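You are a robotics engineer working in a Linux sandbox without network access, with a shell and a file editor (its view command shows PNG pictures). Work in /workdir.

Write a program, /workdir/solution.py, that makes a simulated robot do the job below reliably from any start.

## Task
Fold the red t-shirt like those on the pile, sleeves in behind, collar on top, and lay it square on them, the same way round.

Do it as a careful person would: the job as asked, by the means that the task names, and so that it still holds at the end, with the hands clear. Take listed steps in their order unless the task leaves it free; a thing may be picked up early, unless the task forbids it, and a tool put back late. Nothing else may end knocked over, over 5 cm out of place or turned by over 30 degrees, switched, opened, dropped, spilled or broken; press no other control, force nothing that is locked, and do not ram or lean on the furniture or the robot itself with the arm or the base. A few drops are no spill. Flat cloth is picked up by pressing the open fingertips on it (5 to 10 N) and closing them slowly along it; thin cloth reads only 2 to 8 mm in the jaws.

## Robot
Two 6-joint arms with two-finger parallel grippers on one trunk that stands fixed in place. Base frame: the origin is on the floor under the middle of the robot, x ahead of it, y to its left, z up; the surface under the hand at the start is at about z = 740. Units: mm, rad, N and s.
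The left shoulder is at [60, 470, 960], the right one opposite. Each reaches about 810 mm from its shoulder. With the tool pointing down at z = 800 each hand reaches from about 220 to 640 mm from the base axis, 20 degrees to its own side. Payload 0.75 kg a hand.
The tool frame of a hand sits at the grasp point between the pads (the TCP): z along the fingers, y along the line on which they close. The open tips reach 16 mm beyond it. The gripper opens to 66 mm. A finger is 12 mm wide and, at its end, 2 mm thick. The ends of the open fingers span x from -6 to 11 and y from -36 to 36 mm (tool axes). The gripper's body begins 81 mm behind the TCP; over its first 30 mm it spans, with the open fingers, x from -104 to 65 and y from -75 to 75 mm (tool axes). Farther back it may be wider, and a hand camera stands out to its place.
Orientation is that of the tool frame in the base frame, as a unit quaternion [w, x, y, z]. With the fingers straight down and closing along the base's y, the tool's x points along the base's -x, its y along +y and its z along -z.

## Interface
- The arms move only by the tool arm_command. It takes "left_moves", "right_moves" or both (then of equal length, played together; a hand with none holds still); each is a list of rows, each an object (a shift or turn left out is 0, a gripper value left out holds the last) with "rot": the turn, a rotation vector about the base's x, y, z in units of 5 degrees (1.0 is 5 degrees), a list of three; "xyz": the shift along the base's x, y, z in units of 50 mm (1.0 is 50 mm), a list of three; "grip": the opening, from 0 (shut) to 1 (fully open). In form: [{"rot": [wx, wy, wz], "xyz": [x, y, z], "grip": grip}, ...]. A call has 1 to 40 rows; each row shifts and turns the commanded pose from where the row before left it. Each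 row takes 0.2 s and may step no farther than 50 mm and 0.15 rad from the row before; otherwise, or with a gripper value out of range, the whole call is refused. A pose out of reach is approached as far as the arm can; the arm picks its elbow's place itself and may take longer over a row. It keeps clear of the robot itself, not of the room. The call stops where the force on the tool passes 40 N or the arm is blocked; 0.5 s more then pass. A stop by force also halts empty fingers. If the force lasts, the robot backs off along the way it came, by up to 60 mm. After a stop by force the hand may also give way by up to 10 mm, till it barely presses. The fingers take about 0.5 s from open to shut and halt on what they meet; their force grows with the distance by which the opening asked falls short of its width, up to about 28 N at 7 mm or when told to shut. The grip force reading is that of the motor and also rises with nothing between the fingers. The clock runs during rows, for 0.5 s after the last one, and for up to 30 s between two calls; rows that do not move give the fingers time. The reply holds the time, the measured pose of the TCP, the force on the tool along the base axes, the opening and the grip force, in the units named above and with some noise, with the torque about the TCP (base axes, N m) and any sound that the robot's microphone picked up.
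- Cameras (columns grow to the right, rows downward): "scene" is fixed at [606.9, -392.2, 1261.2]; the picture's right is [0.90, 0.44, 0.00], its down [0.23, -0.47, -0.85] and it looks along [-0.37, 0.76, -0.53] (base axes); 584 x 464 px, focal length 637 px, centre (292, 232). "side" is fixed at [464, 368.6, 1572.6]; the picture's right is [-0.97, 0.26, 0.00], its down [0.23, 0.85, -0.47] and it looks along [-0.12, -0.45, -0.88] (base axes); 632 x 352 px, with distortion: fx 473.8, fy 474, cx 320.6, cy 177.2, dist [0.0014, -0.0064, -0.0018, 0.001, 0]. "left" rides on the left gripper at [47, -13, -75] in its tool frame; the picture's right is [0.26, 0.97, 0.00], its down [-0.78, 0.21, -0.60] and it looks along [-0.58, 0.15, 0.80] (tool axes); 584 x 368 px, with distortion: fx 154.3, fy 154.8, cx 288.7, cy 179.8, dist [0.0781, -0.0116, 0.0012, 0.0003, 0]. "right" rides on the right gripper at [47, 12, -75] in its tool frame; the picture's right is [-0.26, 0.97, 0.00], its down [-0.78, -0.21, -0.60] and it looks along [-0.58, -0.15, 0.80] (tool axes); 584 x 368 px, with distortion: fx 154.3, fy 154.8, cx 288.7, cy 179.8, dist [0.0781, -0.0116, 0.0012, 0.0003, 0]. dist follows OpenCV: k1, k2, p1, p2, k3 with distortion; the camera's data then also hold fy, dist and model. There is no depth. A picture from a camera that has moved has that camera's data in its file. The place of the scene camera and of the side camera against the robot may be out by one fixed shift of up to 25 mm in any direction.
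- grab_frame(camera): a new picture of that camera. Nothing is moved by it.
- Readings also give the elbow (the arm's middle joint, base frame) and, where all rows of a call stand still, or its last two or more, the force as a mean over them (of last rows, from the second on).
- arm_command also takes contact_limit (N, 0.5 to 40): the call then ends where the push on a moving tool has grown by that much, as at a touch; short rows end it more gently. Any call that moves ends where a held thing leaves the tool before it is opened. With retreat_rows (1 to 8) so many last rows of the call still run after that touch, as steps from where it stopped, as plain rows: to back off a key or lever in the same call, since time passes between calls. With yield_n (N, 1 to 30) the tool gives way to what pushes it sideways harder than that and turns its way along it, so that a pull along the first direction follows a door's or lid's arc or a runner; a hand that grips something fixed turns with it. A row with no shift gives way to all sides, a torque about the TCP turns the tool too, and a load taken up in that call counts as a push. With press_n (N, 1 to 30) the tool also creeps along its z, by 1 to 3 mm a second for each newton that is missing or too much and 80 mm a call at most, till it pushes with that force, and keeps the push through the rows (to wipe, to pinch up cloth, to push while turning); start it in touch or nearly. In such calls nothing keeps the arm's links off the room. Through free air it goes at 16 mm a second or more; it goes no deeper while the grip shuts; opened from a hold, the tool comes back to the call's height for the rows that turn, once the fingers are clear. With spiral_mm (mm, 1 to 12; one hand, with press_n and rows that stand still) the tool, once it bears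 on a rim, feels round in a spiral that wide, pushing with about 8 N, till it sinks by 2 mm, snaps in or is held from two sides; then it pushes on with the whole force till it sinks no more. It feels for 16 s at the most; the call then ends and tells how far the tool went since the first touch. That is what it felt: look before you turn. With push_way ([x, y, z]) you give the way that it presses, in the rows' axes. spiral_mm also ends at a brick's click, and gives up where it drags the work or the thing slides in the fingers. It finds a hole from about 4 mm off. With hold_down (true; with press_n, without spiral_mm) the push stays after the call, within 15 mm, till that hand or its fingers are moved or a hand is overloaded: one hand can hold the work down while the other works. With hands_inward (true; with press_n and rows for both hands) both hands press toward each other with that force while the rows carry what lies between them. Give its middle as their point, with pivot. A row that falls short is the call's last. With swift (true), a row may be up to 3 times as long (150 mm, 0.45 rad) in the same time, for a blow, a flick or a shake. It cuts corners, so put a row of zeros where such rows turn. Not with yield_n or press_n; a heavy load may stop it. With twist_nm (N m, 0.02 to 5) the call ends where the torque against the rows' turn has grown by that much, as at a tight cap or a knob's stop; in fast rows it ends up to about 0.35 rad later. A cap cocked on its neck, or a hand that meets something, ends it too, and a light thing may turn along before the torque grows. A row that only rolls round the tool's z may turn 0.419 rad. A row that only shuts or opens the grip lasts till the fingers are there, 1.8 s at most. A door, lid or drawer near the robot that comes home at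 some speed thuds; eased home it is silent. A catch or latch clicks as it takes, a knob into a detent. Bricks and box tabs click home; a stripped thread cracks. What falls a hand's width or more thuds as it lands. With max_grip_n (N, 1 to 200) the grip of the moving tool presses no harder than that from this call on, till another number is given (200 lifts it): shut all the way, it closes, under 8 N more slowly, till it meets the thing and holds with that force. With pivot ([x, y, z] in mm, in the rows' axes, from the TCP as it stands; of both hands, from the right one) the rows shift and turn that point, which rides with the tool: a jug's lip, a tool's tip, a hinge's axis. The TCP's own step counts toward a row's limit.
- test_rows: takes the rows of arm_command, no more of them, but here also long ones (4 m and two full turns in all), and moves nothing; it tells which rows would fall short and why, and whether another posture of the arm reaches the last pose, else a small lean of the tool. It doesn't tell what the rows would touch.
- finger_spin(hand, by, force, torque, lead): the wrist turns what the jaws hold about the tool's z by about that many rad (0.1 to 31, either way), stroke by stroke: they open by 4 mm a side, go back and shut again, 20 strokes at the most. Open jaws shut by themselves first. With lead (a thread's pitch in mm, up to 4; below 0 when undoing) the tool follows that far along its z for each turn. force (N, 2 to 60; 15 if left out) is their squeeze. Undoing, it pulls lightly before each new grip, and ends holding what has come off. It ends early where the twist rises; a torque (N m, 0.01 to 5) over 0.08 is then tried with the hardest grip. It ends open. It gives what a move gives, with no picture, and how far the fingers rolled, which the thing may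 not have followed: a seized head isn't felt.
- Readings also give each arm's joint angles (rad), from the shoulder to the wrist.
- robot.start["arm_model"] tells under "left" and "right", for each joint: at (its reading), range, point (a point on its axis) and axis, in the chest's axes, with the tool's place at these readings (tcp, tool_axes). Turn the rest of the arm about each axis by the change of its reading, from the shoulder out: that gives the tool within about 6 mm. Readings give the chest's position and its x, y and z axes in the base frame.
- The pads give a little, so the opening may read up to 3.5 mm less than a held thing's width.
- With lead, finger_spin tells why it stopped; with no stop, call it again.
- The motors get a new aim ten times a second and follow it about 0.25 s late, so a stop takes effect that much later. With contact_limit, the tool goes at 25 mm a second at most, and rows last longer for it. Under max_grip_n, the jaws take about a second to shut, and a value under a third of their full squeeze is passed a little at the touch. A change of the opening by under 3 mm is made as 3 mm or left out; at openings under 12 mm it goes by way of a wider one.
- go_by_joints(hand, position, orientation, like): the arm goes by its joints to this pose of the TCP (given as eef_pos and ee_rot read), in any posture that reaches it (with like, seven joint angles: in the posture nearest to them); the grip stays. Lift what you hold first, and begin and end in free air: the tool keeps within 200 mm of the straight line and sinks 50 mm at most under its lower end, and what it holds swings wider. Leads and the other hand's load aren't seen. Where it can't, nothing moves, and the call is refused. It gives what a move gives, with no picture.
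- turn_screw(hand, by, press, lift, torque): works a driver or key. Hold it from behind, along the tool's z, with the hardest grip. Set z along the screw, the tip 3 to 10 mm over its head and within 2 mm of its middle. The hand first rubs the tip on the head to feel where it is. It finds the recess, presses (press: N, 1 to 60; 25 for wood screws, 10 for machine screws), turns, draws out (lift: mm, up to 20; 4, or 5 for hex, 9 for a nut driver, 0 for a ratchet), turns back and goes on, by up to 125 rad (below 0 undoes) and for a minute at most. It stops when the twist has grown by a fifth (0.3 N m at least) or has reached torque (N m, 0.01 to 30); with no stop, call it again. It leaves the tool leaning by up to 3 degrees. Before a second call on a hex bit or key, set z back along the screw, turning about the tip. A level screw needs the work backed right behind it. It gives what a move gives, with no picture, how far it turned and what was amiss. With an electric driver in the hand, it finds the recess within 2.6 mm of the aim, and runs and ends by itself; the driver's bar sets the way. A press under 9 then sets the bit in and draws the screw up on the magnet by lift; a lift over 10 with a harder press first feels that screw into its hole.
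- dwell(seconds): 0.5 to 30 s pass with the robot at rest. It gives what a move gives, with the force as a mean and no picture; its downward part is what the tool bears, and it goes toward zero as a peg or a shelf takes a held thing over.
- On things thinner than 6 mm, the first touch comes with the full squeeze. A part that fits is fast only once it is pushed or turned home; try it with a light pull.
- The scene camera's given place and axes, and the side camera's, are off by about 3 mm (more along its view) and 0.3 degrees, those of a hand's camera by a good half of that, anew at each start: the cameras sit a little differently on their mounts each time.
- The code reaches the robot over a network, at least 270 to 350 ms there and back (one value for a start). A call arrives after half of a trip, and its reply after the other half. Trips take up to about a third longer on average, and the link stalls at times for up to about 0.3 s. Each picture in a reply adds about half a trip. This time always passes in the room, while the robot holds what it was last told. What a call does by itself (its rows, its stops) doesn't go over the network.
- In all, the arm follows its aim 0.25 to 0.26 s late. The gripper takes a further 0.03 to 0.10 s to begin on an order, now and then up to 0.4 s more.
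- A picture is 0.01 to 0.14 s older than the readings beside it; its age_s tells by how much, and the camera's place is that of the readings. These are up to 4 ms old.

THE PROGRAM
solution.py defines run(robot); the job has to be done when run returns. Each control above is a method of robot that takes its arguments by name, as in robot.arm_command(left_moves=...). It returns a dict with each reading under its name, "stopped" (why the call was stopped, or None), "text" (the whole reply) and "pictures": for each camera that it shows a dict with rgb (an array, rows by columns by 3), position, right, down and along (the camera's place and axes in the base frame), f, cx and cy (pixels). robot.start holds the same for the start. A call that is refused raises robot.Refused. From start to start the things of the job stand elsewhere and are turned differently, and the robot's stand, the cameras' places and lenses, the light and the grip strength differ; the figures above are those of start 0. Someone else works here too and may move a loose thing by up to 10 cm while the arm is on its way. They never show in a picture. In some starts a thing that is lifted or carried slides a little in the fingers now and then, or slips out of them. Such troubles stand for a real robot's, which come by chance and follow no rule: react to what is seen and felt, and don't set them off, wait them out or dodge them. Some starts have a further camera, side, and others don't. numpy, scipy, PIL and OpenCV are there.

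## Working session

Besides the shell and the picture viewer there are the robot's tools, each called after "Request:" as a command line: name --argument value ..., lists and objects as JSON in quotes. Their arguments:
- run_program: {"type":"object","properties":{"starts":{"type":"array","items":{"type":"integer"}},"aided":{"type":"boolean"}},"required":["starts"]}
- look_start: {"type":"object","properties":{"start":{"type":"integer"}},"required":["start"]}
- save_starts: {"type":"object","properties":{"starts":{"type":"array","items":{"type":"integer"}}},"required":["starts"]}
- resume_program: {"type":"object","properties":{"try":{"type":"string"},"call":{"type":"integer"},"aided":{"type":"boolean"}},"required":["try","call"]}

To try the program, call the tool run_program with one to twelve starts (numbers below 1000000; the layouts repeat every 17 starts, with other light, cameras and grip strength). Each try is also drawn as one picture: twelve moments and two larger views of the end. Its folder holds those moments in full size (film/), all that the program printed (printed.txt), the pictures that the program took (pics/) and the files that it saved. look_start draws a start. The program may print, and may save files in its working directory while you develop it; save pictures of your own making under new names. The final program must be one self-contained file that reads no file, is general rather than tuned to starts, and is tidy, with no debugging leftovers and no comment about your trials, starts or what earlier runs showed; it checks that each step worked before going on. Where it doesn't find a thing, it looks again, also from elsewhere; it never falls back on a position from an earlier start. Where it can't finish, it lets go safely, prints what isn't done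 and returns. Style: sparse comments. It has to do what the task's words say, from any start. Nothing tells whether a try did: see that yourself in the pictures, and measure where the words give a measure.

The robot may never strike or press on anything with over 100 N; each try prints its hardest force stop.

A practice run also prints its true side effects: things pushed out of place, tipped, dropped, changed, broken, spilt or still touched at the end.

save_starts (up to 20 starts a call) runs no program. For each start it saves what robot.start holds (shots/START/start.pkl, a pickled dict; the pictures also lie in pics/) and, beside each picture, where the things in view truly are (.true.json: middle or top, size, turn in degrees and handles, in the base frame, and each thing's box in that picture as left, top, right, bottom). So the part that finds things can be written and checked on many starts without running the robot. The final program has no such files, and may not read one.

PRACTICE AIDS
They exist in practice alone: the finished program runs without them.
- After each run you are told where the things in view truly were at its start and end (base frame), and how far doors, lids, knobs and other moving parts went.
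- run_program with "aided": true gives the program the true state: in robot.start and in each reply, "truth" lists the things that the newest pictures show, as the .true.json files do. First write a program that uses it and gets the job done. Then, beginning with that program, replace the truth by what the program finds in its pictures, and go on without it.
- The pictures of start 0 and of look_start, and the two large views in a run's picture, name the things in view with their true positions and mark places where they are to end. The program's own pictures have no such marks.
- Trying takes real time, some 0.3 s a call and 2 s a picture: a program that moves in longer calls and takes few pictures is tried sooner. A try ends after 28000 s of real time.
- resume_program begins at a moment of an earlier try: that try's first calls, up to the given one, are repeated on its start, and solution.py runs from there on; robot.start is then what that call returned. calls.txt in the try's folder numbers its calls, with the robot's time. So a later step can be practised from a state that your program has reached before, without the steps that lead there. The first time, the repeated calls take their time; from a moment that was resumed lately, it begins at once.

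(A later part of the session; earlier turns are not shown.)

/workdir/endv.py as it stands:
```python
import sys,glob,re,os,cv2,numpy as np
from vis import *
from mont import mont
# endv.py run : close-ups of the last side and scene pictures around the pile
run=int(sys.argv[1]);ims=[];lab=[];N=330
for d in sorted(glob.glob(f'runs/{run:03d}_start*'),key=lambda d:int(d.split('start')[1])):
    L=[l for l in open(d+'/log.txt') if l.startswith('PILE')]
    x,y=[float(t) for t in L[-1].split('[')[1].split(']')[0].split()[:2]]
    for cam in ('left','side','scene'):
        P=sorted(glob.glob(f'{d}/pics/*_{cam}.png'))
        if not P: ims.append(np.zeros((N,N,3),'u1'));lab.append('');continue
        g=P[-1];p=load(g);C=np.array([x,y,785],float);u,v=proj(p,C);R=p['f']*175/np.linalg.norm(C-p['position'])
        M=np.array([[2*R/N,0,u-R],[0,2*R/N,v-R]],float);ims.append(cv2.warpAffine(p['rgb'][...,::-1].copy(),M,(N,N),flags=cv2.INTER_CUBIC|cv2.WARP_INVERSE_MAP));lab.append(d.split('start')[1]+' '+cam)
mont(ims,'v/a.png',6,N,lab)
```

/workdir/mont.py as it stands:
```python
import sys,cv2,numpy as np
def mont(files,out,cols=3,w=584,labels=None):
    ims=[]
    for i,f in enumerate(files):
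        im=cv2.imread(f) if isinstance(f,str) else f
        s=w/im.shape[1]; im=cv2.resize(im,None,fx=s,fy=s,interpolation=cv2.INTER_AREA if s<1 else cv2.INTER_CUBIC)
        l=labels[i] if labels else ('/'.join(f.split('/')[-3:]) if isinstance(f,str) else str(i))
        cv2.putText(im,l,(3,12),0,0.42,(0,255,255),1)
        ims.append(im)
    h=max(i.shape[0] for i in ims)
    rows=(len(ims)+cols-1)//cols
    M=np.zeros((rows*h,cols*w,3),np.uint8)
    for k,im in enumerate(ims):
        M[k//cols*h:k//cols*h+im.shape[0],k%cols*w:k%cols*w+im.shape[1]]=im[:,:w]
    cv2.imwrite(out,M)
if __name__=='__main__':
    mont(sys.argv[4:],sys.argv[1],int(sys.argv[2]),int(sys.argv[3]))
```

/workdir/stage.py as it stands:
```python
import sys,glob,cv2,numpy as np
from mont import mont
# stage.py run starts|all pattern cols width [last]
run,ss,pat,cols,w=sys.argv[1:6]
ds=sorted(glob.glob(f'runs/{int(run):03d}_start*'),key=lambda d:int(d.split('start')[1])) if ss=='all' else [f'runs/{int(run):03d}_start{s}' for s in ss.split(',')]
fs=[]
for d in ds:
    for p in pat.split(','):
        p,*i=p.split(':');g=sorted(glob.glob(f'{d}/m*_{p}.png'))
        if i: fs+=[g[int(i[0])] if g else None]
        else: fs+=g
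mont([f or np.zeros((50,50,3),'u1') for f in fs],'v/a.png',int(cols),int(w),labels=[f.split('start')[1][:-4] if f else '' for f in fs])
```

```bash
cd /workdir; python3 oc.py 18; python3 endv.py 18; cp v/a.png v/e18.png; python3 stage.py 18 all f2:-1,f3:-1,end:0 6 300
```

```text
== 0 over1:55
   f2   hem   36 -24 slv   33 -36 near  100  -96 =196 far  111  -87 =198
   f3   hem   90   4 slv   40  23 near   71  -65 =136 far  123  -88 =211 | u near 21 35 far 234 258 hem 178 176 neck 247,-29 top 51 zmin 1
   end  hem   29 -15 slv   29  38 near   71  -76 =147 far  131  -91 =222 | u near -116 -88 far 87 116 hem 107 108 neck 105,-33 top 81 zmin 34 pile [0. 0. 0.] [11.4  2.  13.7 -6.6] stray 0.0
== 1 over1:45
   f2   hem   30 -26 slv   46 -26 near   94  -98 =192 far  110  -90 =200
   f3   hem   67 -43 slv   46   9 near  112  -86 =198 far  116  -98 =214 | u near 22 11 far 238 248 hem 227 221 neck 253,7 top 40 zmin 4
   end  hem   24  14 slv   25  -9 near   75  -26 =101 far   89 -120 =209 | u near -142 -138 far 82 104 hem 79 127 neck 102,-16 top 83 zmin 44 pile [0. 0. 0.] [-3.2 -0.8 32.7 -4.1] stray 0.0
   end2 hem   24  15 slv   21 -11 near   74  -32 =106 far   88 -127 =215 | u near -125 -107 far 100 108 hem 87 130 neck 117,-13 top 98 zmin 33 pile [0. 0. 0.] [ 5.  -1.2 14.9 -6.3] stray 0.0
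== 2 scoop:(50,20),endu:-105
   f2   hem    9 -15 slv   45 -50 near   86  -92 =178 far  100  -89 =189
   f3   hem   12 -32 slv   40 -42 near   89  -77 =166 far  106 -106 =212 | u near 16 8 far 245 248 hem 229 210 neck 255,5 top 39 zmin 9
   end  hem  -20 -13 slv   22 -54 near   83  -83 =166 far   81 -122 =203 | u near -135 -143 far 94 82 hem 71 51 neck 91,-13 top 79 zmin 33 pile [0. 0. 0.] [-5.6 -3.3 26.8  4.1] stray 0.0
   end2 hem  -21 -12 slv   27 -52 near   88  -79 =167 far   86 -124 =210 | u near -115 -134 far 112 96 hem 87 66 neck 114,-15 top 74 zmin 43 pile [0. 0. 0.] [ 4.5 -0.8  9.9  0.6] stray 0.0
== 3 scoop:(50,44),endu:-85
   f2   hem   19 -13 slv   51 -48 near   86  -84 =170 far  101  -85 =186
   f3   hem   36 -37 slv   52 -28 near   95  -88 =183 far  113 -103 =216 | u near 8 -2 far 239 249 hem 216 202 neck 257,3 top 37 zmin 3
   end  hem  -10 -52 slv   35 -48 near   73  -70 =143 far   88 -118 =206 | u near -135 -120 far 99 108 hem 62 62 neck 111,-25 top 93 zmin 41 pile [0. 0. 0.] [-1.7 -3.3 15.7  3.3] stray 0.0
== 4 over1:55
   f2   hem   10  -8 slv   15 -81 near   87  -84 =171 far   80  -99 =179
   f3   hem   -1   1 slv   27 -59 near   69  -57 =126 far   93 -101 =194 | u near 26 0 far 231 228 hem 224 201 neck 251,-20 top 55 zmin 2
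   end  hem  -30  -7 slv   12 -70 near   49  -82 =131 far   47 -120 =167 | u near -100 -85 far 132 100 hem 118 103 neck 123,-22 top 87 zmin 44 pile [0. 0. 0.] [12.7 -1.9 -4.7 -8.3] stray 0.0
== 7 hang:25
   f2   hem   26 -30 slv   45 -56 near   94  -88 =182 far  104  -88 =192
   f3   hem   51 -37 slv   48 -25 near  100  -83 =183 far  114 -105 =219 | u near 3 -3 far 224 235 hem 219 214 neck 242,-6 top 34 zmin 5
   end  hem   27  -9 slv   36 -27 near   79  -80 =159 far   88 -107 =195 | u near -92 -127 far 104 100 hem 105 84 neck 100,-25 top 92 zmin 47 pile [0. 0. 0.] [ 1.5 -2.6  2.4 -4.8] stray 0.0
== 8 
   f2   hem   29 -31 slv   34 -63 near   94  -98 =192 far   97  -99 =196
   f3   hem   75   6 slv   22 -26 near   93  -78 =171 far  109 -106 =215 | u near -3 4 far 235 237 hem 208 203 neck 244,3 top 44 zmin 1
   end  hem   21 -13 slv    4 -47 near   85  -79 =164 far   86 -125 =211 | u near -121 -132 far 111 95 hem 89 69 neck 109,-29 top 87 zmin 39 pile [0. 0. 0.] [ 2.9 -2.9 19.4  7.1] stray 0.0
== 10 over1:45
   f2   hem   21 -20 slv   52 -51 near   95  -96 =191 far  107  -82 =189
   f3   hem   18 -26 slv   54 -26 near   87  -93 =180 far  118 -103 =221 | u near 16 11 far 228 241 hem 220 216 neck 249,-3 top 37 zmin 5
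   end  hem  -12 -28 slv   38 -42 near   78  -80 =158 far   94 -110 =204 | u near -134 -125 far 75 88 hem 64 65 neck 88,-11 top 94 zmin 46 pile [0. 0. 0.] [-6.4 -2.9 21.9 -0.6] stray 0.0
== 13 
   f2   hem    6 -21 slv   40 -61 near   82  -95 =177 far   97  -82 =179
   f3   hem    2 -35 slv   22 -51 near   88  -74 =162 far   94 -109 =203 | u near 11 2 far 235 238 hem 219 215 neck 238,-1 top 41 zmin 10
   end  hem    6 -14 slv   29 -39 near   81  -80 =161 far  104  -98 =202 | u near -132 -126 far 87 99 hem 76 74 neck 90,7 top 83 zmin 42 pile [0. 0. 0.] [-4.6 -3.1 24.3 -7.9] stray 0.0
   end2 hem    4 -15 slv   29 -43 near   80  -82 =162 far  102 -104 =206 | u near -115 -110 far 107 116 hem 93 91 neck 98,2 top 81 zmin 43 pile [0. 0. 0.] [-1.4 -2.9  7.1 -6.9] stray 0.0
== 14 over1:45
   f2   hem   15 -10 slv   48 -42 near   85  -89 =174 far  112  -92 =204
   f3   hem   40   4 slv   48 -19 near   95  -86 =181 far  120 -104 =224 | u near 2 10 far 228 242 hem 214 209 neck 249,-7 top 38 zmin 1
   end  hem   15  -6 slv   24 -24 near   75  -88 =163 far   83 -111 =194 | u near -111 -141 far 99 94 hem 82 55 neck 93,-32 top 90 zmin 45 pile [0. 0. 0.] [-5.1 -4.5  8.5  1.7] stray 0.0
== 15 
   f2   hem   29 -12 slv   30 -47 near   92  -97 =189 far   92  -88 =180
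   f3   hem   39  -4 slv   38 -12 near   93  -83 =176 far  102  -79 =181 | u near 11 12 far 242 256 hem 222 218 neck 252,1 top 38 zmin 5
   end  hem   14  -1 slv   31 -40 near   75 -109 =184 far   88  -90 =178 | u near -147 -131 far 74 94 hem 60 55 neck 86,-8 top 75 zmin 37 pile [0. 0. 0.] [-5.2 -3.6 33.5 -5. ] stray 0.0
   end2 hem   14  -2 slv   33 -40 near   76 -103 =179 far   92  -94 =186 | u near -128 -120 far 91 118 hem 70 62 neck 110,-10 top 84 zmin 48 pile [0. 0. 0.] [-2.9 -2.9 19.7 -3.8] stray 0.0
== 16 over1:45
   f2   hem   25 -26 slv   33 -37 near   91  -97 =188 far  103 -103 =206
   f3   hem    9 -39 slv   -2 -18 near   80  -95 =175 far  112 -123 =235 | u near 21 8 far 227 223 hem 206 220 neck 241,-9 top 52 zmin 2
   end  hem   -3 -39 slv  -25  60 near   60  -80 =140 far   84 -121 =205 | u near -92 -132 far 135 75 hem 125 72 neck 81,-43 top 92 zmin 35 pile [0. 0. 0.] [ 2.6 -3.   5.8  1.5] stray 0.0
```

View /workdir/v/a.png

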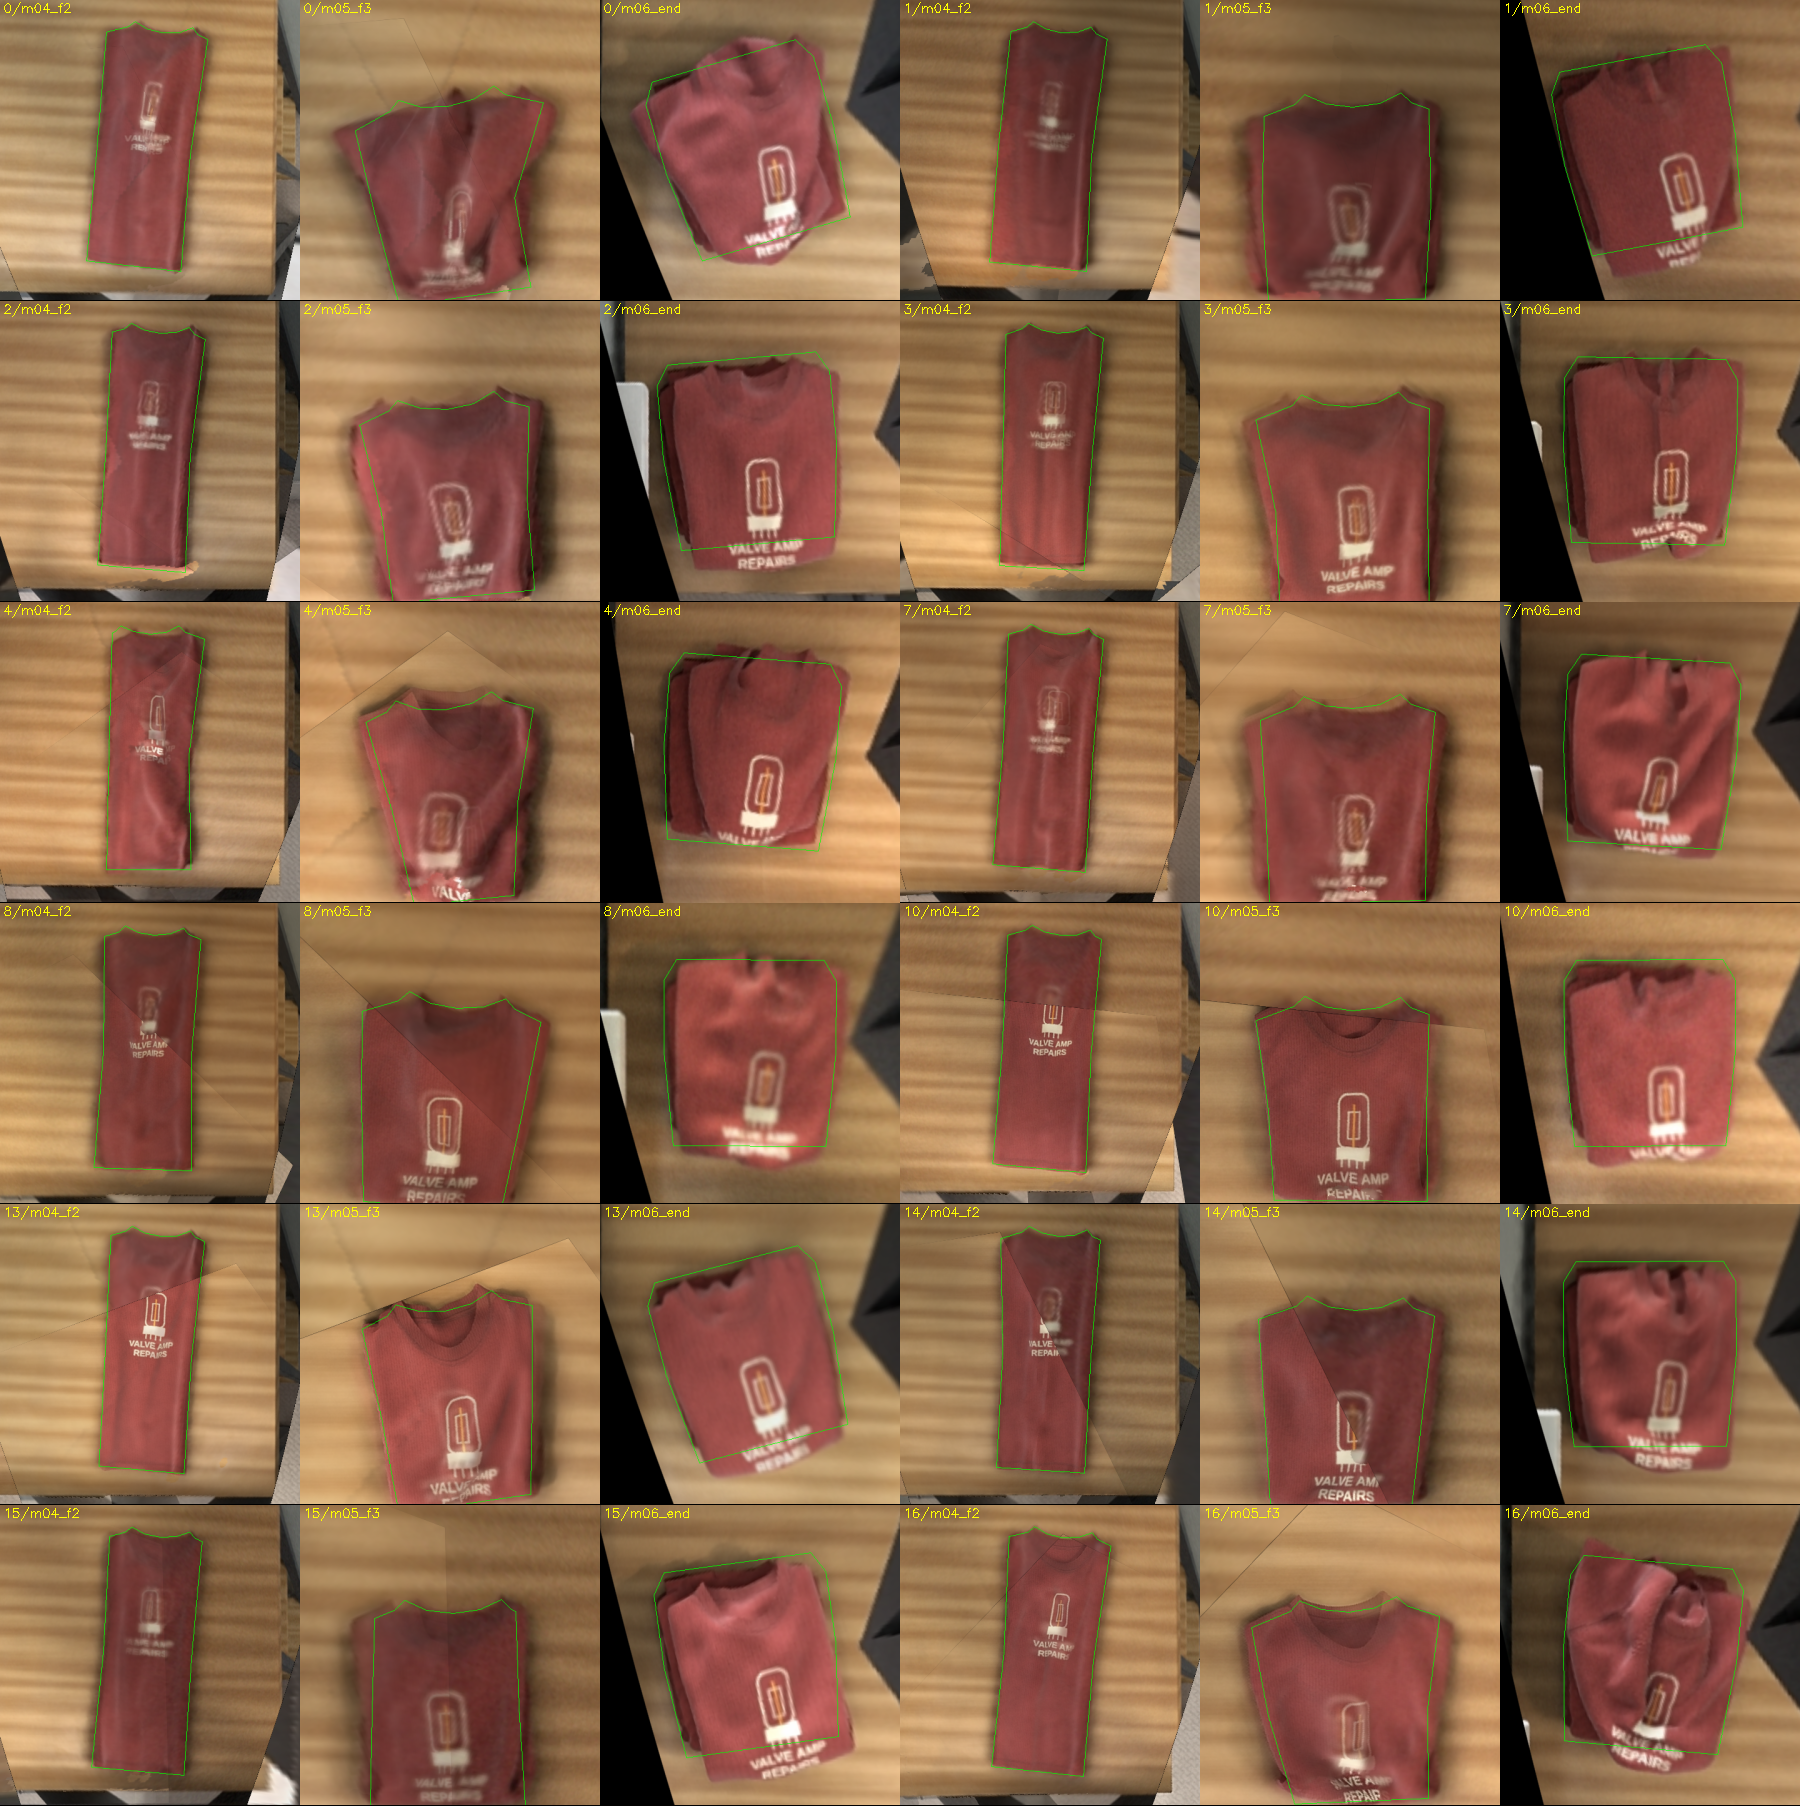

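View /workdir/start0/pics/000_scene.png

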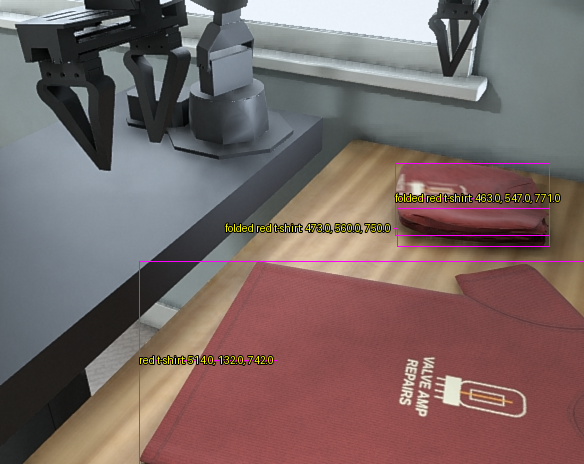

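```bash
cd /workdir; for r in 13 14 15 16 17; do echo RUN $r; python3 oc.py $r | grep -v "f2 \|end" | cut -c1-150 | paste - - | sed 's/  */ /g' | cut -c1-230; done
```

```text
RUN 13
== 0 nudge:(0,-20)	 f3 hem 53 -10 slv 20 -4 near 99 -72 =171 far 133 -111 =244 | u near 4 2 far 217 235 hem 218 171 neck 248,10 top 40 zmin 1
 f3 hem 44 -20 slv 48 -25 near 96 -75 =171 far 98 -94 =192 | u near 19 16 far 234 238 hem 243 239 neck 252,8 top 43 zmin 2	 f3 hem 131 -19 slv 0 1 near 95 -82 =177 far 131 -108 =239 | u near 37 16 far 247 248 hem 247 230 neck 249,
 f3 hem 140 -33 slv 25 -25 near 93 -83 =176 far 140 -114 =254 | u near 23 17 far 248 242 hem 248 239 neck 249,3 top 40 zmin 4	== 4 carry:0,pats:(55,0,-55)
 f3 hem 102 -25 slv 42 -24 near 98 -84 =182 far 116 -104 =220 | u near 13 2 far 223 228 hem 233 225 neck 241,-4 top 39 zmin 1	 f3 hem 97 -47 slv -36 -20 near 84 -89 =173 far 97 -101 =198 | u near 14 9 far 258 234 hem 258 229 neck 
== 6 high:125,nudge:(-20,0)	 f3 hem 69 -18 slv 19 21 near 92 -82 =174 far 111 -101 =212 | u near 22 12 far 230 236 hem 240 225 neck 243,9 top 42 zmin 4
 f3 hem 74 -17 slv 34 -32 near 96 -88 =184 far 108 -111 =219 | u near 12 7 far 230 227 hem 241 228 neck 240,-4 top 39 zmin 2	== 8 carry:30,xspeed:200
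 f3 hem 71 -25 slv 9 -22 near 106 -82 =188 far 114 -119 =233 | u near 9 10 far 230 223 hem 239 239 neck 240,-1 top 36 zmin 6	 f3 hem 69 -22 slv 44 21 near 106 -79 =185 far 123 -102 =225 | u near 17 10 far 228 232 hem 236 236 neck 
 f3 hem 38 -53 slv 39 -15 near 102 -89 =191 far 95 -113 =208 | u near 11 18 far 242 228 hem 240 247 neck 242,-5 top 33 zmin 2	 f3 hem 24 -31 slv 20 -28 near 91 -94 =185 far 106 -105 =211 | u near 19 18 far 232 231 hem 233 231 neck
RUN 14
== 8 left_moves:20,right_moves:20	 ! TEXT {'left_moves': 20, 'right_moves': 20} clock: 90.1 | left_eef_pos: [406.1, 197.8, 844.4] | left_ee_rot: [-0.013, -0.402, 0.915, 0.025] | left
 ! TEXT {'left_moves': 5, 'right_moves': 5} clock: 92.0 | left_eef_pos: [409.3, 194.7, 767.2] | left_ee_rot: [-0.01, -0.403, 0.915, 0.02] | left_ft_	 ! TEXT {'left_moves': 18, 'right_moves': 18, 'press_n': 7, 'push_way': [0, 0, -1
 ! TEXT {'left_moves': 5, 'right_moves': 5} clock: 98.4 | left_eef_pos: [570.6, 58.7, 814.4] | left_ee_rot: [0.185, 0.407, 0.894, -0.027] | left_ft_	 ! TEXT {'left_moves': 24, 'right_moves': 24} clock: 104.0 | left_eef_pos: [429.3
 ! TEXT {'left_moves': 26, 'right_moves': 26} clock: 110.3 | left_eef_pos: [464.8, 115.7, 834.0] | left_ee_rot: [0.146, 0.709, -0.678, 0.124] | left	 ! TEXT {'left_moves': 4, 'right_moves': 4} clock: 112.0 | left_eef_pos: [466.8, 
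 ! TEXT {'left_moves': 16, 'right_moves': 16, 'press_n': 6, 'push_way': [0, 0, -1]} clock: 121.6 | left_eef_pos: [467.0, 112.1, 763.6] | left_ee_rot	 ! TEXT {'left_moves': 5, 'right_moves': 5, 'press_n': 6, 'push_way': [0, 0, -1]}
 ! TEXT {'left_moves': 17, 'right_moves': 17} clock: 128.9 | left_eef_pos: [298.1, 89.4, 791.6] | left_ee_rot: [-0.06, -0.684, 0.692, -0.223] | left	 ! TEXT {'left_moves': 3, 'right_moves': 3} clock: 130.6 | left_eef_pos: [297.7, 
 ! TEXT {'left_moves': 4, 'right_moves': 4} clock: 132.2 | left_eef_pos: [294.2, 95.0, 844.4] | left_ee_rot: [-0.057, -0.688, 0.695, -0.201] | left_	 ! TEXT {'left_moves': 29, 'right_moves': 29} clock: 138.9 | left_eef_pos: [435.2
RUN 15
== 0 	 f3 hem 36 -23 slv 36 -27 near 100 -83 =183 far 115 -97 =212 | u near 8 5 far 223 248 hem 212 215 neck 249,5 top 45 zmin 5
== 1 half:35	 f3 hem 21 -24 slv 39 -35 near 91 -74 =165 far 113 -93 =206 | u near 8 -5 far 232 246 hem 215 197 neck 252,9 top 42 zmin 5
== 2 half:38,xroll:12	 f3 hem 23 -41 slv 32 -49 near 96 -79 =175 far 102 -112 =214 | u near 18 -1 far 239 241 hem 213 190 neck 255,1 top 40 zmin 6
== 3 half:29,w1:(80,93),w2:(79,93)	 f3 hem 39 -12 slv 53 -40 near 100 -81 =181 far 97 -97 =194 | u near 9 7 far 246 249 hem 199 191 neck 254,-3 top 41 zmin 6
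== 4 carry:0,high:115	 f3 hem 42 -58 slv 31 -43 near 83 -94 =177 far 110 -105 =215 | u near -5 -13 far 225 231 hem 216 197 neck 239,1 top 33 zmin 3
== 5 half:35,carry:0,high:115	 f3 hem 36 -11 slv 41 -43 near 93 -86 =179 far 103 -98 =201 | u near 9 5 far 233 238 hem 225 213 neck 242,4 top 43 zmin 7
== 6 half:38,xroll:12,carry:0,high:115	 f3 hem 19 -11 slv 36 -40 near 93 -89 =182 far 113 -109 =222 | u near 11 3 far 229 239 hem 212 212 neck 247,1 top 47 zmin 9
== 7 half:29,w1:(80,93),w2:(79,93),carry:0,high:115	 f3 hem 11 -24 slv 34 -55 near 90 -87 =177 far 88 -106 =194 | u near 6 0 far 238 230 hem 220 211 neck 239,-6 top 37 zmin 5
== 8 xroll:15,ahead:3	 f3 hem -4 16 slv 40 1 near 97 -87 =184 far 105 -87 =192 | u near 12 17 far 232 247 hem 200 214 neck 232,11 top 48 zmin 6
== 9 half:35,xroll:15,ahead:3	 f3 hem 38 18 slv 41 -21 near 111 -76 =187 far 106 -87 =193 | u near 7 6 far 231 241 hem 208 213 neck 245,0 top 41 zmin 9
== 11 half:35,xtaut:-2,ahead:3,w1:(86,100),w2:(85,100)	 f3 hem 57 -6 slv 35 -26 near 100 -88 =188 far 109 -118 =227 | u near 0 -2 far 230 226 hem 207 202 neck 240,-12 top 35 zmin 3
== 12 half:35,xdz:-24,cut:230	 f3 hem 41 -9 slv 32 -22 near 96 -87 =183 far 98 -118 =216 | u near 6 4 far 234 222 hem 221 194 neck 239,-9 top 36 zmin 1
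RUN 16
== 0 high:85	 f3 hem 60 33 slv 35 -28 near 100 -80 =180 far 105 -102 =207 | u near 11 0 far 233 236 hem 196 163 neck 249,-11 top 59 zmin 9
== 1 high:105	 f3 hem 42 -34 slv 49 -25 near 96 -77 =173 far 117 -100 =217 | u near 17 -5 far 229 243 hem 222 198 neck 253,9 top 44 zmin 4
== 2 high:125	 f3 hem 25 -34 slv 30 -39 near 88 -80 =168 far 106 -120 =226 | u near 18 6 far 241 241 hem 226 215 neck 256,-11 top 40 zmin 2
== 3 high:65	 f3 hem 6 -51 slv 36 -37 near 100 -78 =178 far 112 -103 =215 | u near 24 4 far 235 247 hem 216 209 neck 254,4 top 41 zmin 6
== 4 w1:(89,101),w2:(87,101),half:35,high:85,carry:-12	 f3 hem -13 -1 slv -34 -33 near 87 -100 =187 far 98 -118 =216 | u near 5 7 far 218 218 hem 203 176 neck 253,-18 top 53 zmin 3
== 5 w1:(89,101),w2:(87,101),half:35,high:105,carry:-12	 f3 hem 51 -61 slv 26 -18 near 93 -92 =185 far 124 -109 =233 | u near 6 -1 far 216 231 hem 232 209 neck 243,8 top 42 zmin 3
== 6 w1:(89,101),w2:(87,101),half:35,high:125	 f3 hem 29 -53 slv 32 -38 near 90 -92 =182 far 117 -112 =229 | u near 5 3 far 225 237 hem 217 211 neck 245,6 top 41 zmin 3
== 7 w1:(89,101),w2:(87,101),half:35,high:85	 f3 hem 47 -53 slv 11 -17 near 98 -95 =193 far 108 -123 =231 | u near 6 1 far 227 225 hem 220 212 neck 239,-3 top 38 zmin 6
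== 8 w1:(89,101),w2:(87,101),half:29,high:105	 f3 hem 32 -40 slv -18 -31 near 95 -73 =168 far 104 -140 =244 | u near 8 15 far 228 223 hem 211 195 neck 244,6 top 56 zmin 1
== 9 w1:(89,101),w2:(87,101),half:29,high:85,carry:15	 f3 hem 32 -7 slv 14 -29 near 101 -80 =181 far 115 -111 =226 | u near 9 8 far 231 231 hem 220 232 neck 245,-2 top 39 zmin 3
== 11 w1:(89,101),w2:(87,101),half:29,high:105,carry:15	 f3 hem 46 -25 slv 30 -17 near 93 -91 =184 far 112 -115 =227 | u near -4 6 far 227 227 hem 209 204 neck 242,-8 top 39 zmin 5
== 12 high:95,cspeed:140	 f3 hem 44 -15 slv 23 -41 near 81 -89 =170 far 105 -117 =222 | u near 10 22 far 229 222 hem 225 219 neck 237,-7 top 41 zmin 7
RUN 17
== 0 scoop:(55,46,64,26),grip:32,high:80,carry:0	 f3 hem 26 7 slv 33 2 near 96 -73 =169 far 117 -115 =232 | u near 4 8 far 217 231 hem 197 204 neck 250,-8 top 52 zmin 5
== 1 high:55	 f3 hem 71 -42 slv 45 -28 near 92 -79 =171 far 121 -78 =199 | u near 14 -6 far 229 254 hem 226 200 neck 252,10 top 43 zmin 8
== 2 high:70,carry:30	 f3 hem 11 -39 slv 37 -56 near 85 -87 =172 far 99 -91 =190 | u near 9 1 far 239 248 hem 219 202 neck 255,-2 top 37 zmin 6
== 3 high:45,carry:15	 f3 hem 3 -52 slv 46 -45 near 92 -83 =175 far 109 -98 =207 | u near 14 6 far 237 248 hem 219 200 neck 256,0 top 40 zmin 4
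== 4 scoop:(55,46,64,26),grip:32,high:65,carry:15	 f3 hem -55 -15 slv 9 -41 near 78 -77 =155 far 82 -95 =177 | u near 15 -24 far 221 226 hem 179 153 neck 250,-25 top 55 zmin 1
== 5 high:70,carry:15	 f3 hem 12 -18 slv 47 -46 near 89 -83 =172 far 110 -91 =201 | u near 19 12 far 224 243 hem 230 220 neck 244,9 top 42 zmin 4
== 6 scoop:(55,46,64,26),grip:32,high:55,carry:0	 f3 hem 18 -34 slv 37 -44 near 82 -87 =169 far 101 -111 =212 | u near 9 -2 far 233 239 hem 224 203 neck 246,-1 top 44 zmin 5
== 7 high:55	 f3 hem 22 -39 slv 15 -44 near 86 -88 =174 far 108 -113 =221 | u near 4 6 far 226 227 hem 223 224 neck 235,-8 top 40 zmin 1
== 8 scoop:(55,46,64,26),grip:32,high:55	 f3 hem 17 -5 slv 3 -45 near 94 -74 =168 far 107 -126 =233 | u near 4 18 far 225 229 hem 208 202 neck 246,4 top 45 zmin 1
== 9 scoop:(55,46,64,26),grip:32,high:80	 f3 hem 19 -29 slv 36 -35 near 95 -86 =181 far 112 -102 =214 | u near 16 11 far 225 232 hem 233 232 neck 242,0 top 36 zmin 1
== 11 high:55,carry:0	 f3 hem 23 -19 slv 49 -36 near 95 -88 =183 far 108 -111 =219 | u near 8 6 far 227 230 hem 218 215 neck 240,-12 top 35 zmin 2
== 12 high:80,carry:25	 f3 hem 73 14 slv 45 -42 near 91 -84 =175 far 104 -104 =208 | u near 7 24 far 231 230 hem 226 224 neck 241,-10 top 43 zmin 8
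```

```bash
cd /workdir; python3 stage.py 16 all end:0 6 290; cp v/a.png v/b.png; python3 stage.py 17 all end:0 6 290; python3 -c "
import cv2,numpy as np
cv2.imwrite('v/a.png',np.vstack([cv2.imread('v/b.png'),cv2.imread('v/a.png')]))"; grep -h LAYOUT runs/017_*/log.txt runs/016_*/log.txt | cut -c1-150; grep -n "^T=" sol_017.py
```

```text
LAYOUT 0 {'scoop': (55, 46, 64, 26), 'grip': 32, 'high': 80, 'carry': 0} cams ['scene', 'right', 'left', 'side']
LAYOUT 1 {'high': 55} cams ['scene', 'right', 'left', 'side']
LAYOUT 11 {'high': 55, 'carry': 0} cams ['scene', 'right', 'left', 'side']
LAYOUT 12 {'high': 80, 'carry': 25} cams ['scene', 'right', 'left', 'side']
LAYOUT 2 {'high': 70, 'carry': 30} cams ['scene', 'right', 'left', 'side']
LAYOUT 3 {'high': 45, 'carry': 15} cams ['scene', 'right', 'left', 'side']
LAYOUT 4 {'scoop': (55, 46, 64, 26), 'grip': 32, 'high': 65, 'carry': 15} cams ['scene', 'right', 'left', 'side']
LAYOUT 5 {'high': 70, 'carry': 15} cams ['scene', 'right', 'left', 'side']
LAYOUT 6 {'scoop': (55, 46, 64, 26), 'grip': 32, 'high': 55, 'carry': 0} cams ['scene', 'right', 'left', 'side']
LAYOUT 7 {'high': 55} cams ['scene', 'right', 'left', 'side']
LAYOUT 8 {'scoop': (55, 46, 64, 26), 'grip': 32, 'high': 55} cams ['scene', 'right', 'left', 'side']
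LAYOUT 9 {'scoop': (55, 46, 64, 26), 'grip': 32, 'high': 80} cams ['scene', 'right', 'left', 'side']
LAYOUT 0 {'high': 85} cams ['scene', 'right', 'left', 'side']
LAYOUT 1 {'high': 105} cams ['scene', 'right', 'left', 'side']
LAYOUT 11 {'w1': (89, 101), 'w2': (87, 101), 'half': 29, 'high': 105, 'carry': 15} cams ['scene', 'right', 'left', 'side']
LAYOUT 12 {'high': 95, 'cspeed': 140} cams ['scene', 'right', 'left', 'side']
LAYOUT 2 {'high': 125} cams ['scene', 'right', 'left', 'side']
LAYOUT 3 {'high': 65} cams ['scene', 'right', 'left', 'side']
LAYOUT 4 {'w1': (89, 101), 'w2': (87, 101), 'half': 35, 'high': 85, 'carry': -12} cams ['scene', 'right', 'left', 'side']
LAYOUT 5 {'w1': (89, 101), 'w2': (87, 101), 'half': 35, 'high': 105, 'carry': -12} cams ['scene', 'right', 'left', 'side']
LAYOUT 6 {'w1': (89, 101), 'w2': (87, 101), 'half': 35, 'high': 125} cams ['scene', 'right', 'left', 'side']
LAYOUT 7 {'w1': (89, 101), 'w2': (87, 101), 'half': 35, 'high': 85} cams ['scene', 'right', 'left', 'side']
LAYOUT 8 {'w1': (89, 101), 'w2': (87, 101), 'half': 29, 'high': 105} cams ['scene', 'right', 'left', 'side']
LAYOUT 9 {'w1': (89, 101), 'w2': (87, 101), 'half': 29, 'high': 85, 'carry': 15} cams ['scene', 'right', 'left', 'side']
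524:T=dict(w1=(86,95),w2=(85,91),half=31,cut=240,xdz=-6,xroll=0,xtaut=3,xop=58.,xspeed=240,pstep=7,scoop=(55,34,52,26),ahead=2,endu=-8,carry=20,high=60,grip=20,cspeed=230,endz=24,pats=(55,0,-55),nudge=None)
```

View /workdir/v/a.png

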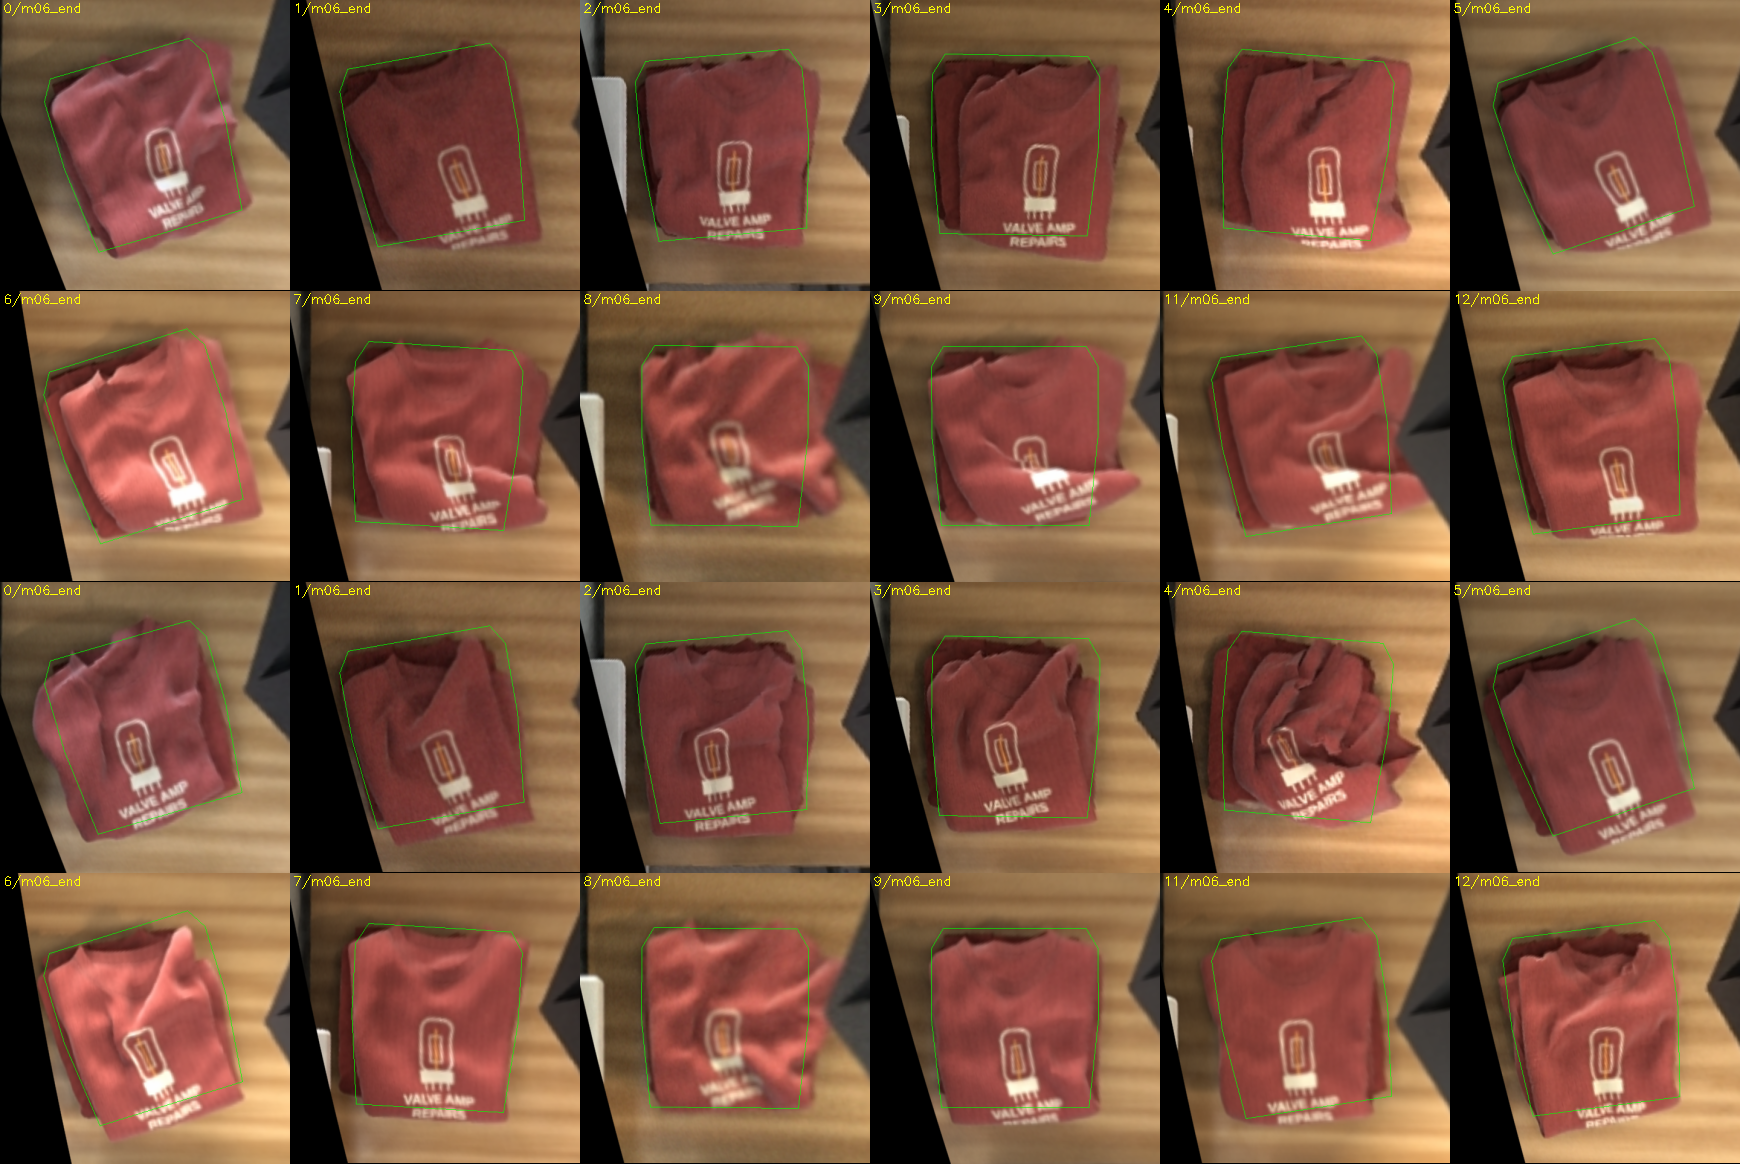

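```bash
cd /workdir; for d in $(ls -d runs/018_* | sort -t t -k3 -n); do echo $d $(grep "PILE" $d/log.txt | tail -1 | cut -c1-45) $(grep "^  scoop" $d/log.txt | tail -1 | sed 's/.*| l//') $(grep "^  lay_on" $d/log.txt | sed 's/.* w //' | tr '\n' ';'); done; cat runs/018_start7/log.txt | grep -v TRUTH | tail -42 | cut -c1-190; python3 hang.py 18 2,3,7,14,13,0 0,1,2 255
```

```text
runs/018_start0 PILE [461.5 547.1 16.4 222.9 209. ] [0.97, 0 [388.9 15. 777.1] e[ 6.4 3.5 -2.2] Fz 0.9 w 4.6 27.9 4.6 28.1;4.6 28.0;4.6 27.8;35.6 0.1;
runs/018_start1 PILE [399.7 565.4 10.8 224. 207.7] [0.95, 0 [373.7 2. 779.6] e[ 1.6 -1.6 0.3] Fz 1.5 w 4.2 32.2 4.0 32.8;4.2 32.7;4.0 32.2;36.0 0.0;
runs/018_start2 PILE [370.4 578.7 5.1 223.6 208.1] [0.96, 0 [367.7 7.3 778.3] e[ 1.7 -0.5 -1. ] Fz 0.3 w 4.5 24.4 4.5 25.0;4.5 24.8;4.5 24.3;35.8 0.0;
runs/018_start3 PILE [407.7 571.1 -1.1 222.6 208. ] [0.96, 0 [386.8 9.8 779.5] e[ 0.5 -1.3 0.2] Fz 1.3 w 6.1 26.8 6.1 25.7;5.7 25.7;5.7 25.2;36.5 0.0;
runs/018_start4 PILE [418.3 565.9 -4.5 224.6 206.5] [0.95, 0 [383.4 -2.9 775.9] e[ 3. -0.5 -3.4] Fz 1.9 w 6.5 26.8 6.5 26.9;6.5 26.3;6.5 26.5;35.6 0.1;
runs/018_start7 PILE [452.9 574.7 -3.4 224.5 207.6] [0.95, 0 [389.8 11.7 776. ] e[ 6.4 3.6 -3.3] Fz 1.4 w 4.7 33.3 4.3 32.4;4.3 32.7;4.3 33.4;36.7 0.2;
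runs/018_start8 PILE [396.8 555.6 -0.3 223.2 206.9] [0.96, 0 [373.6 3.1 776. ] e[ 3.7 1.4 -3.3] Fz 0.8 w 4.3 20.3 4.3 20.5;4.3 20.0;4.3 20.1;35.9 0.1;
runs/018_start10 PILE [409.5 536.5 0.2 223.6 205.1] [0.95, 0 [386.4 13.7 770.8] e[ 2. 1.7 -8.5] Fz 0.3 w 6.8 30.4 6.5 30.4;6.5 29.2;5.5 30.0;36.1 0.1;
runs/018_start13 PILE [485.6 548. 14.7 222.5 207.6] [0.97, 0 [384. 15. 776.1] e[ 6.7 4.6 -3.2] Fz 1.4 w 4.5 19.7 4.5 19.4;4.5 18.8;4.5 19.1;35.8 0.1;
runs/018_start14 PILE [488.9 591.8 0.3 222. 207.1] [0.96, 0 [381.7 11.3 775.2] e[ 4.2 -0.3 -4.1] Fz 1.1 w 4.0 17.5 3.6 29.3;3.6 28.9;3.6 28.5;35.6 0.1;
runs/018_start15 PILE [444.6 547.1 7.9 223.1 208.1] [0.96, 0 [383.9 13.4 776.1] e[ 6.3 3.6 -3.2] Fz 2.4 w 6.1 22.4 5.8 21.8;5.8 22.0;5.4 21.0;35.7 0.1;
runs/018_start16 PILE [498.3 562.2 -5.2 223.4 208.6] [0.97, 0 [375.3 11.7 772.1] e[ 5.4 2.8 -7.2] Fz 0.0 w 4.2 21.3 4.2 21.0;4.2 21.7;4.2 21.3;35.7 0.1;
  fold_side    t=71.9 real=514  | l [357.6 291.  935.1] e[  0.2  -0.5 -10.9] Fz -1.9 w 3.5 33.6 | r [ 358.2 -140.8  927.8] e[  2.    1.8 -18.2] Fz -0.1 w 3.1 29.5
  fold_side    t=74.6 real=563  | l [486.5 291.2 779.3] e[-5.9  0.1 -4.7] Fz 1.2 w 3.5 32.9 | r [ 484.9 -143.1  777.4] e[-6.3 -0.1 -6.6] Fz -0.4 w 3.1 29.2
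  let_go       t=77.1 real=598  | l [487.3 291.8 779.3] e[-5.1  0.7 -5.7] Fz 1.2 w 26.5 0.0 | r [ 487.2 -144.8  776.9] e[-4.  -1.8 -8.1] Fz 1.0 w 26.1 0.1
  let_go       t=78.7 real=617  | l [482.4 294.8 829.6] e[-10.    3.7 -25.4] Fz -3.5 w 26.5 0.0 | r [ 484.  -148.1  823.9] e[ -7.2  -5.1 -31.1] Fz -2.3 w 26.1 0.0
  shoot        t=82.1 real=621  | l [ 432.8  419.8 1114.9] e[  2.8  -0.2 -15.1] Fz -3.2 w 0.0 22.7 | r [ 405.9 -247.8 1113.5] e[  5.9   2.2 -16.5] Fz -3.3 w 0.0 25.3
SHIRT look 2 [423.9  75.4  90.4   3.6  96.9  98.   97.4  86.3  87.6  92.7] [0.98, 0.98, 0.0]  table [ 188.6  880.1 -191.9  750.3   -0.7]
  hover        t=89.5 real=634  | l [419.1 200.6 827.4] e[-4.1  5.2 -2.6] Fz 1.5 w 33.1 0.1 | r [423.2 -48.2 823.7] e[-1.5 -3.6 -6.3] Fz 1.1 w 33.1 0.1
  gone 0 36022
  slide        t=91.6 real=647  | l [426.7 193.3 762.2] e[ 3.5 -2.1 10.2] Fz 18.3 w 33.1 1.1 | r [426.9 -40.  760.4] e[2.2 4.6 8.4] Fz 6.4 w 33.1 0.4
  slide        t=96.3 real=722  | l [593.4  40.1 764.6] e[ 5.8 -0.4 12.6] Fz 7.9 w 32.8 0.0 | r [354.5  61.1 761.5] e[6.1 1.6 9.5] Fz 11.0 w 33.1 0.5
  slide        t=98.1 real=746  | l [586.1  40.1 811.2] e[ -7.3   0.  -43.4] Fz -2.1 w 33.1 0.0 | r [347.   59.  816.3] e[ -7.5  -2.1 -35.2] Fz -2.6 w 33.1 0.0
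  shoot        t=103.8 real=753  | l [ 430.5  416.5 1108. ] e[  0.5  -3.5 -22. ] Fz -1.9 w 0.0 26.2 | r [ 398.5 -245.6 1108.6] e[ -1.5   4.4 -21.4] Fz -3.7 w 0.0 25.4
SHIRT look 2 [472.4  46.6  -4.4   5.9  97.   94.1 101.2  88.4  86.4  89. ] [0.98, 0.97, 0.0]  table [ 188.6  880.1 -191.9  750.3   -0.7]
  hover        t=112.1 real=768  | l [468.5  80.8 816.8] e[ -6.6  -0.8 -10.2] Fz 2.1 w 58.5 0.0 | r [463.3  18.4 815.9] e[ -7.1  -1.4 -11.1] Fz 0.3 w 58.1 0.0
  gone 0 33910
  pinch        t=114.8 real=785  | l [476.3  77.7 759.3] e[ 1.2 -3.9  7.3] Fz 8.6 w 57.7 0.6 | r [468.6  23.3 758.6] e[-1.8  3.5  6.6] Fz 7.4 w 58.1 0.0
  pinch        t=124.9 real=959  | l [479.9  77.6 758.6] e[ 4.8 -4.   9.4] Fz 9.3 w 5.5 6.0 | r [472.   25.3 757.7] e[1.6 5.5 8.5] Fz 8.5 w 6.6 8.9
  fold_across  t=129.2 real=1039  | l [364.7  42.4 800. ] e[-0.3  0.4  0. ] Fz 1.8 w 5.1 5.1 | r [363.3 -26.4 797.8] e[-1.7 -0.4 -2.2] Fz 1.8 w 6.2 7.3
  let_go       t=130.8 real=1071  | l [363.1  43.5 796.8] e[-1.9  1.5 -4.2] Fz 1.2 w 26.1 0.1 | r [362.8 -28.6 795.5] e[-2.2 -2.6 -5.5] Fz 1.5 w 26.1 0.1
  let_go       t=132.5 real=1076  | l [358.4  49.3 842.9] e[ -6.6   7.3 -28.1] Fz -3.2 w 26.1 0.1 | r [359.8 -34.2 843.8] e[ -5.2  -8.2 -27.2] Fz -3.0 w 26.1 0.1
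  shoot        t=139.2 real=1085  | l [ 427.6  418.8 1126.4] e[-2.4 -1.2 -3.6] Fz -4.3 w 0.0 24.0 | r [ 404.2 -250.  1111.7] e[  4.2   0.  -18.3] Fz -3.9 w 0.0 23.9
SHIRT look 3 [337.9  -2.8   1.3 244.1 104.6 106.4 111.2  81.7  86.3  98.9] [0.98, 0.99, 0.0]  table [ 188.6  880.1 -191.9  750.3   -0.7]
  shoot        t=144.2 real=1095  | l [ 419.5  587.6 1159.3] e[-2.8 -1.1 -5.7] Fz -4.8 w 0.0 24.4
PILE [452.9 574.7  -3.4 224.5 207.6] [0.95, 0.98]
  hover        t=149.5 real=1103  | l [338.7  12.8 848.9] e[-0.7  4.7 -7.4] Fz 1.6 w 65.9 0.0
  gone 0 19837
  scoop        t=151.6 real=1111  | l [339.7   9.3 781.2] e[0.3 1.2 1.9] Fz 1.3 w 65.9 0.0
  scoop        t=155.5 real=1135  | l [374.7   3.1 777.6] e[-8.7 -5.  -1.7] Fz 3.0 w 65.9 0.0
  scoop        t=164.1 real=1290  | l [389.8  11.7 776. ] e[ 6.4  3.6 -3.3] Fz 1.4 w 4.7 33.3
  lay_on_pile  t=166.7 real=1336  | l [ 493.4    7.8 1004. ] e[ 7.5 -0.3 -5.9] Fz -3.3 w 4.3 32.4
  lay_on_pile  t=172.2 real=1417  | l [ 639.   561.7 1005.6] e[ 7.3 -2.4 -3.3] Fz -1.8 w 4.3 32.7
  lay_on_pile  t=176.5 real=1484  | l [367.  579.5 828.8] e[11.6 -1.   7. ] Fz 2.8 w 4.3 33.4
  lay_on_pile  t=179.9 real=1539  | l [332.5 578.8 882.4] e[ 3.  -3.2 -8.4] Fz -3.4 w 36.7 0.2
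  pat          t=183.6 real=1548  | l [387.2 577.3 879.2] e[ 4.2 -1.5  2.2] Fz -0.5 w 65.9 0.0
  pat          t=185.4 real=1572  | l [392.1 578.  809.4] e[ 9.1 -0.8  7.4] Fz 6.5 w 65.9 0.1
  pat          t=187.2 real=1626  | l [456.3 574.7 878.3] e[ 3.4 -0.   1.3] Fz 0.0 w 65.9 0.1
  pat          t=189.1 real=1638  | l [462.4 574.3 808.7] e[ 9.5 -0.4  6.7] Fz 5.1 w 65.9 0.0
  pat          t=190.9 real=1667  | l [516.7 570.4 877.7] e[ 3.9 -0.8  0.7] Fz 0.6 w 65.9 0.0
  pat          t=192.8 real=1677  | l [521.3 570.8 808.3] e[ 8.5 -0.4  6.3] Fz 4.5 w 65.9 0.0
  pat          t=194.4 real=1710  | l [514.3 569.7 856.3] e[  1.5  -1.5 -20.7] Fz -2.4 w 65.9 0.1
  shoot        t=198.6 real=1715  | l [ 437.6  589.4 1154.9] e[ 14.7  -0.3 -10.1] Fz -2.8 w 0.0 25.6
  trace_end over [ 1.5 -2.6  2.4 -4.8] stray 0.0
```

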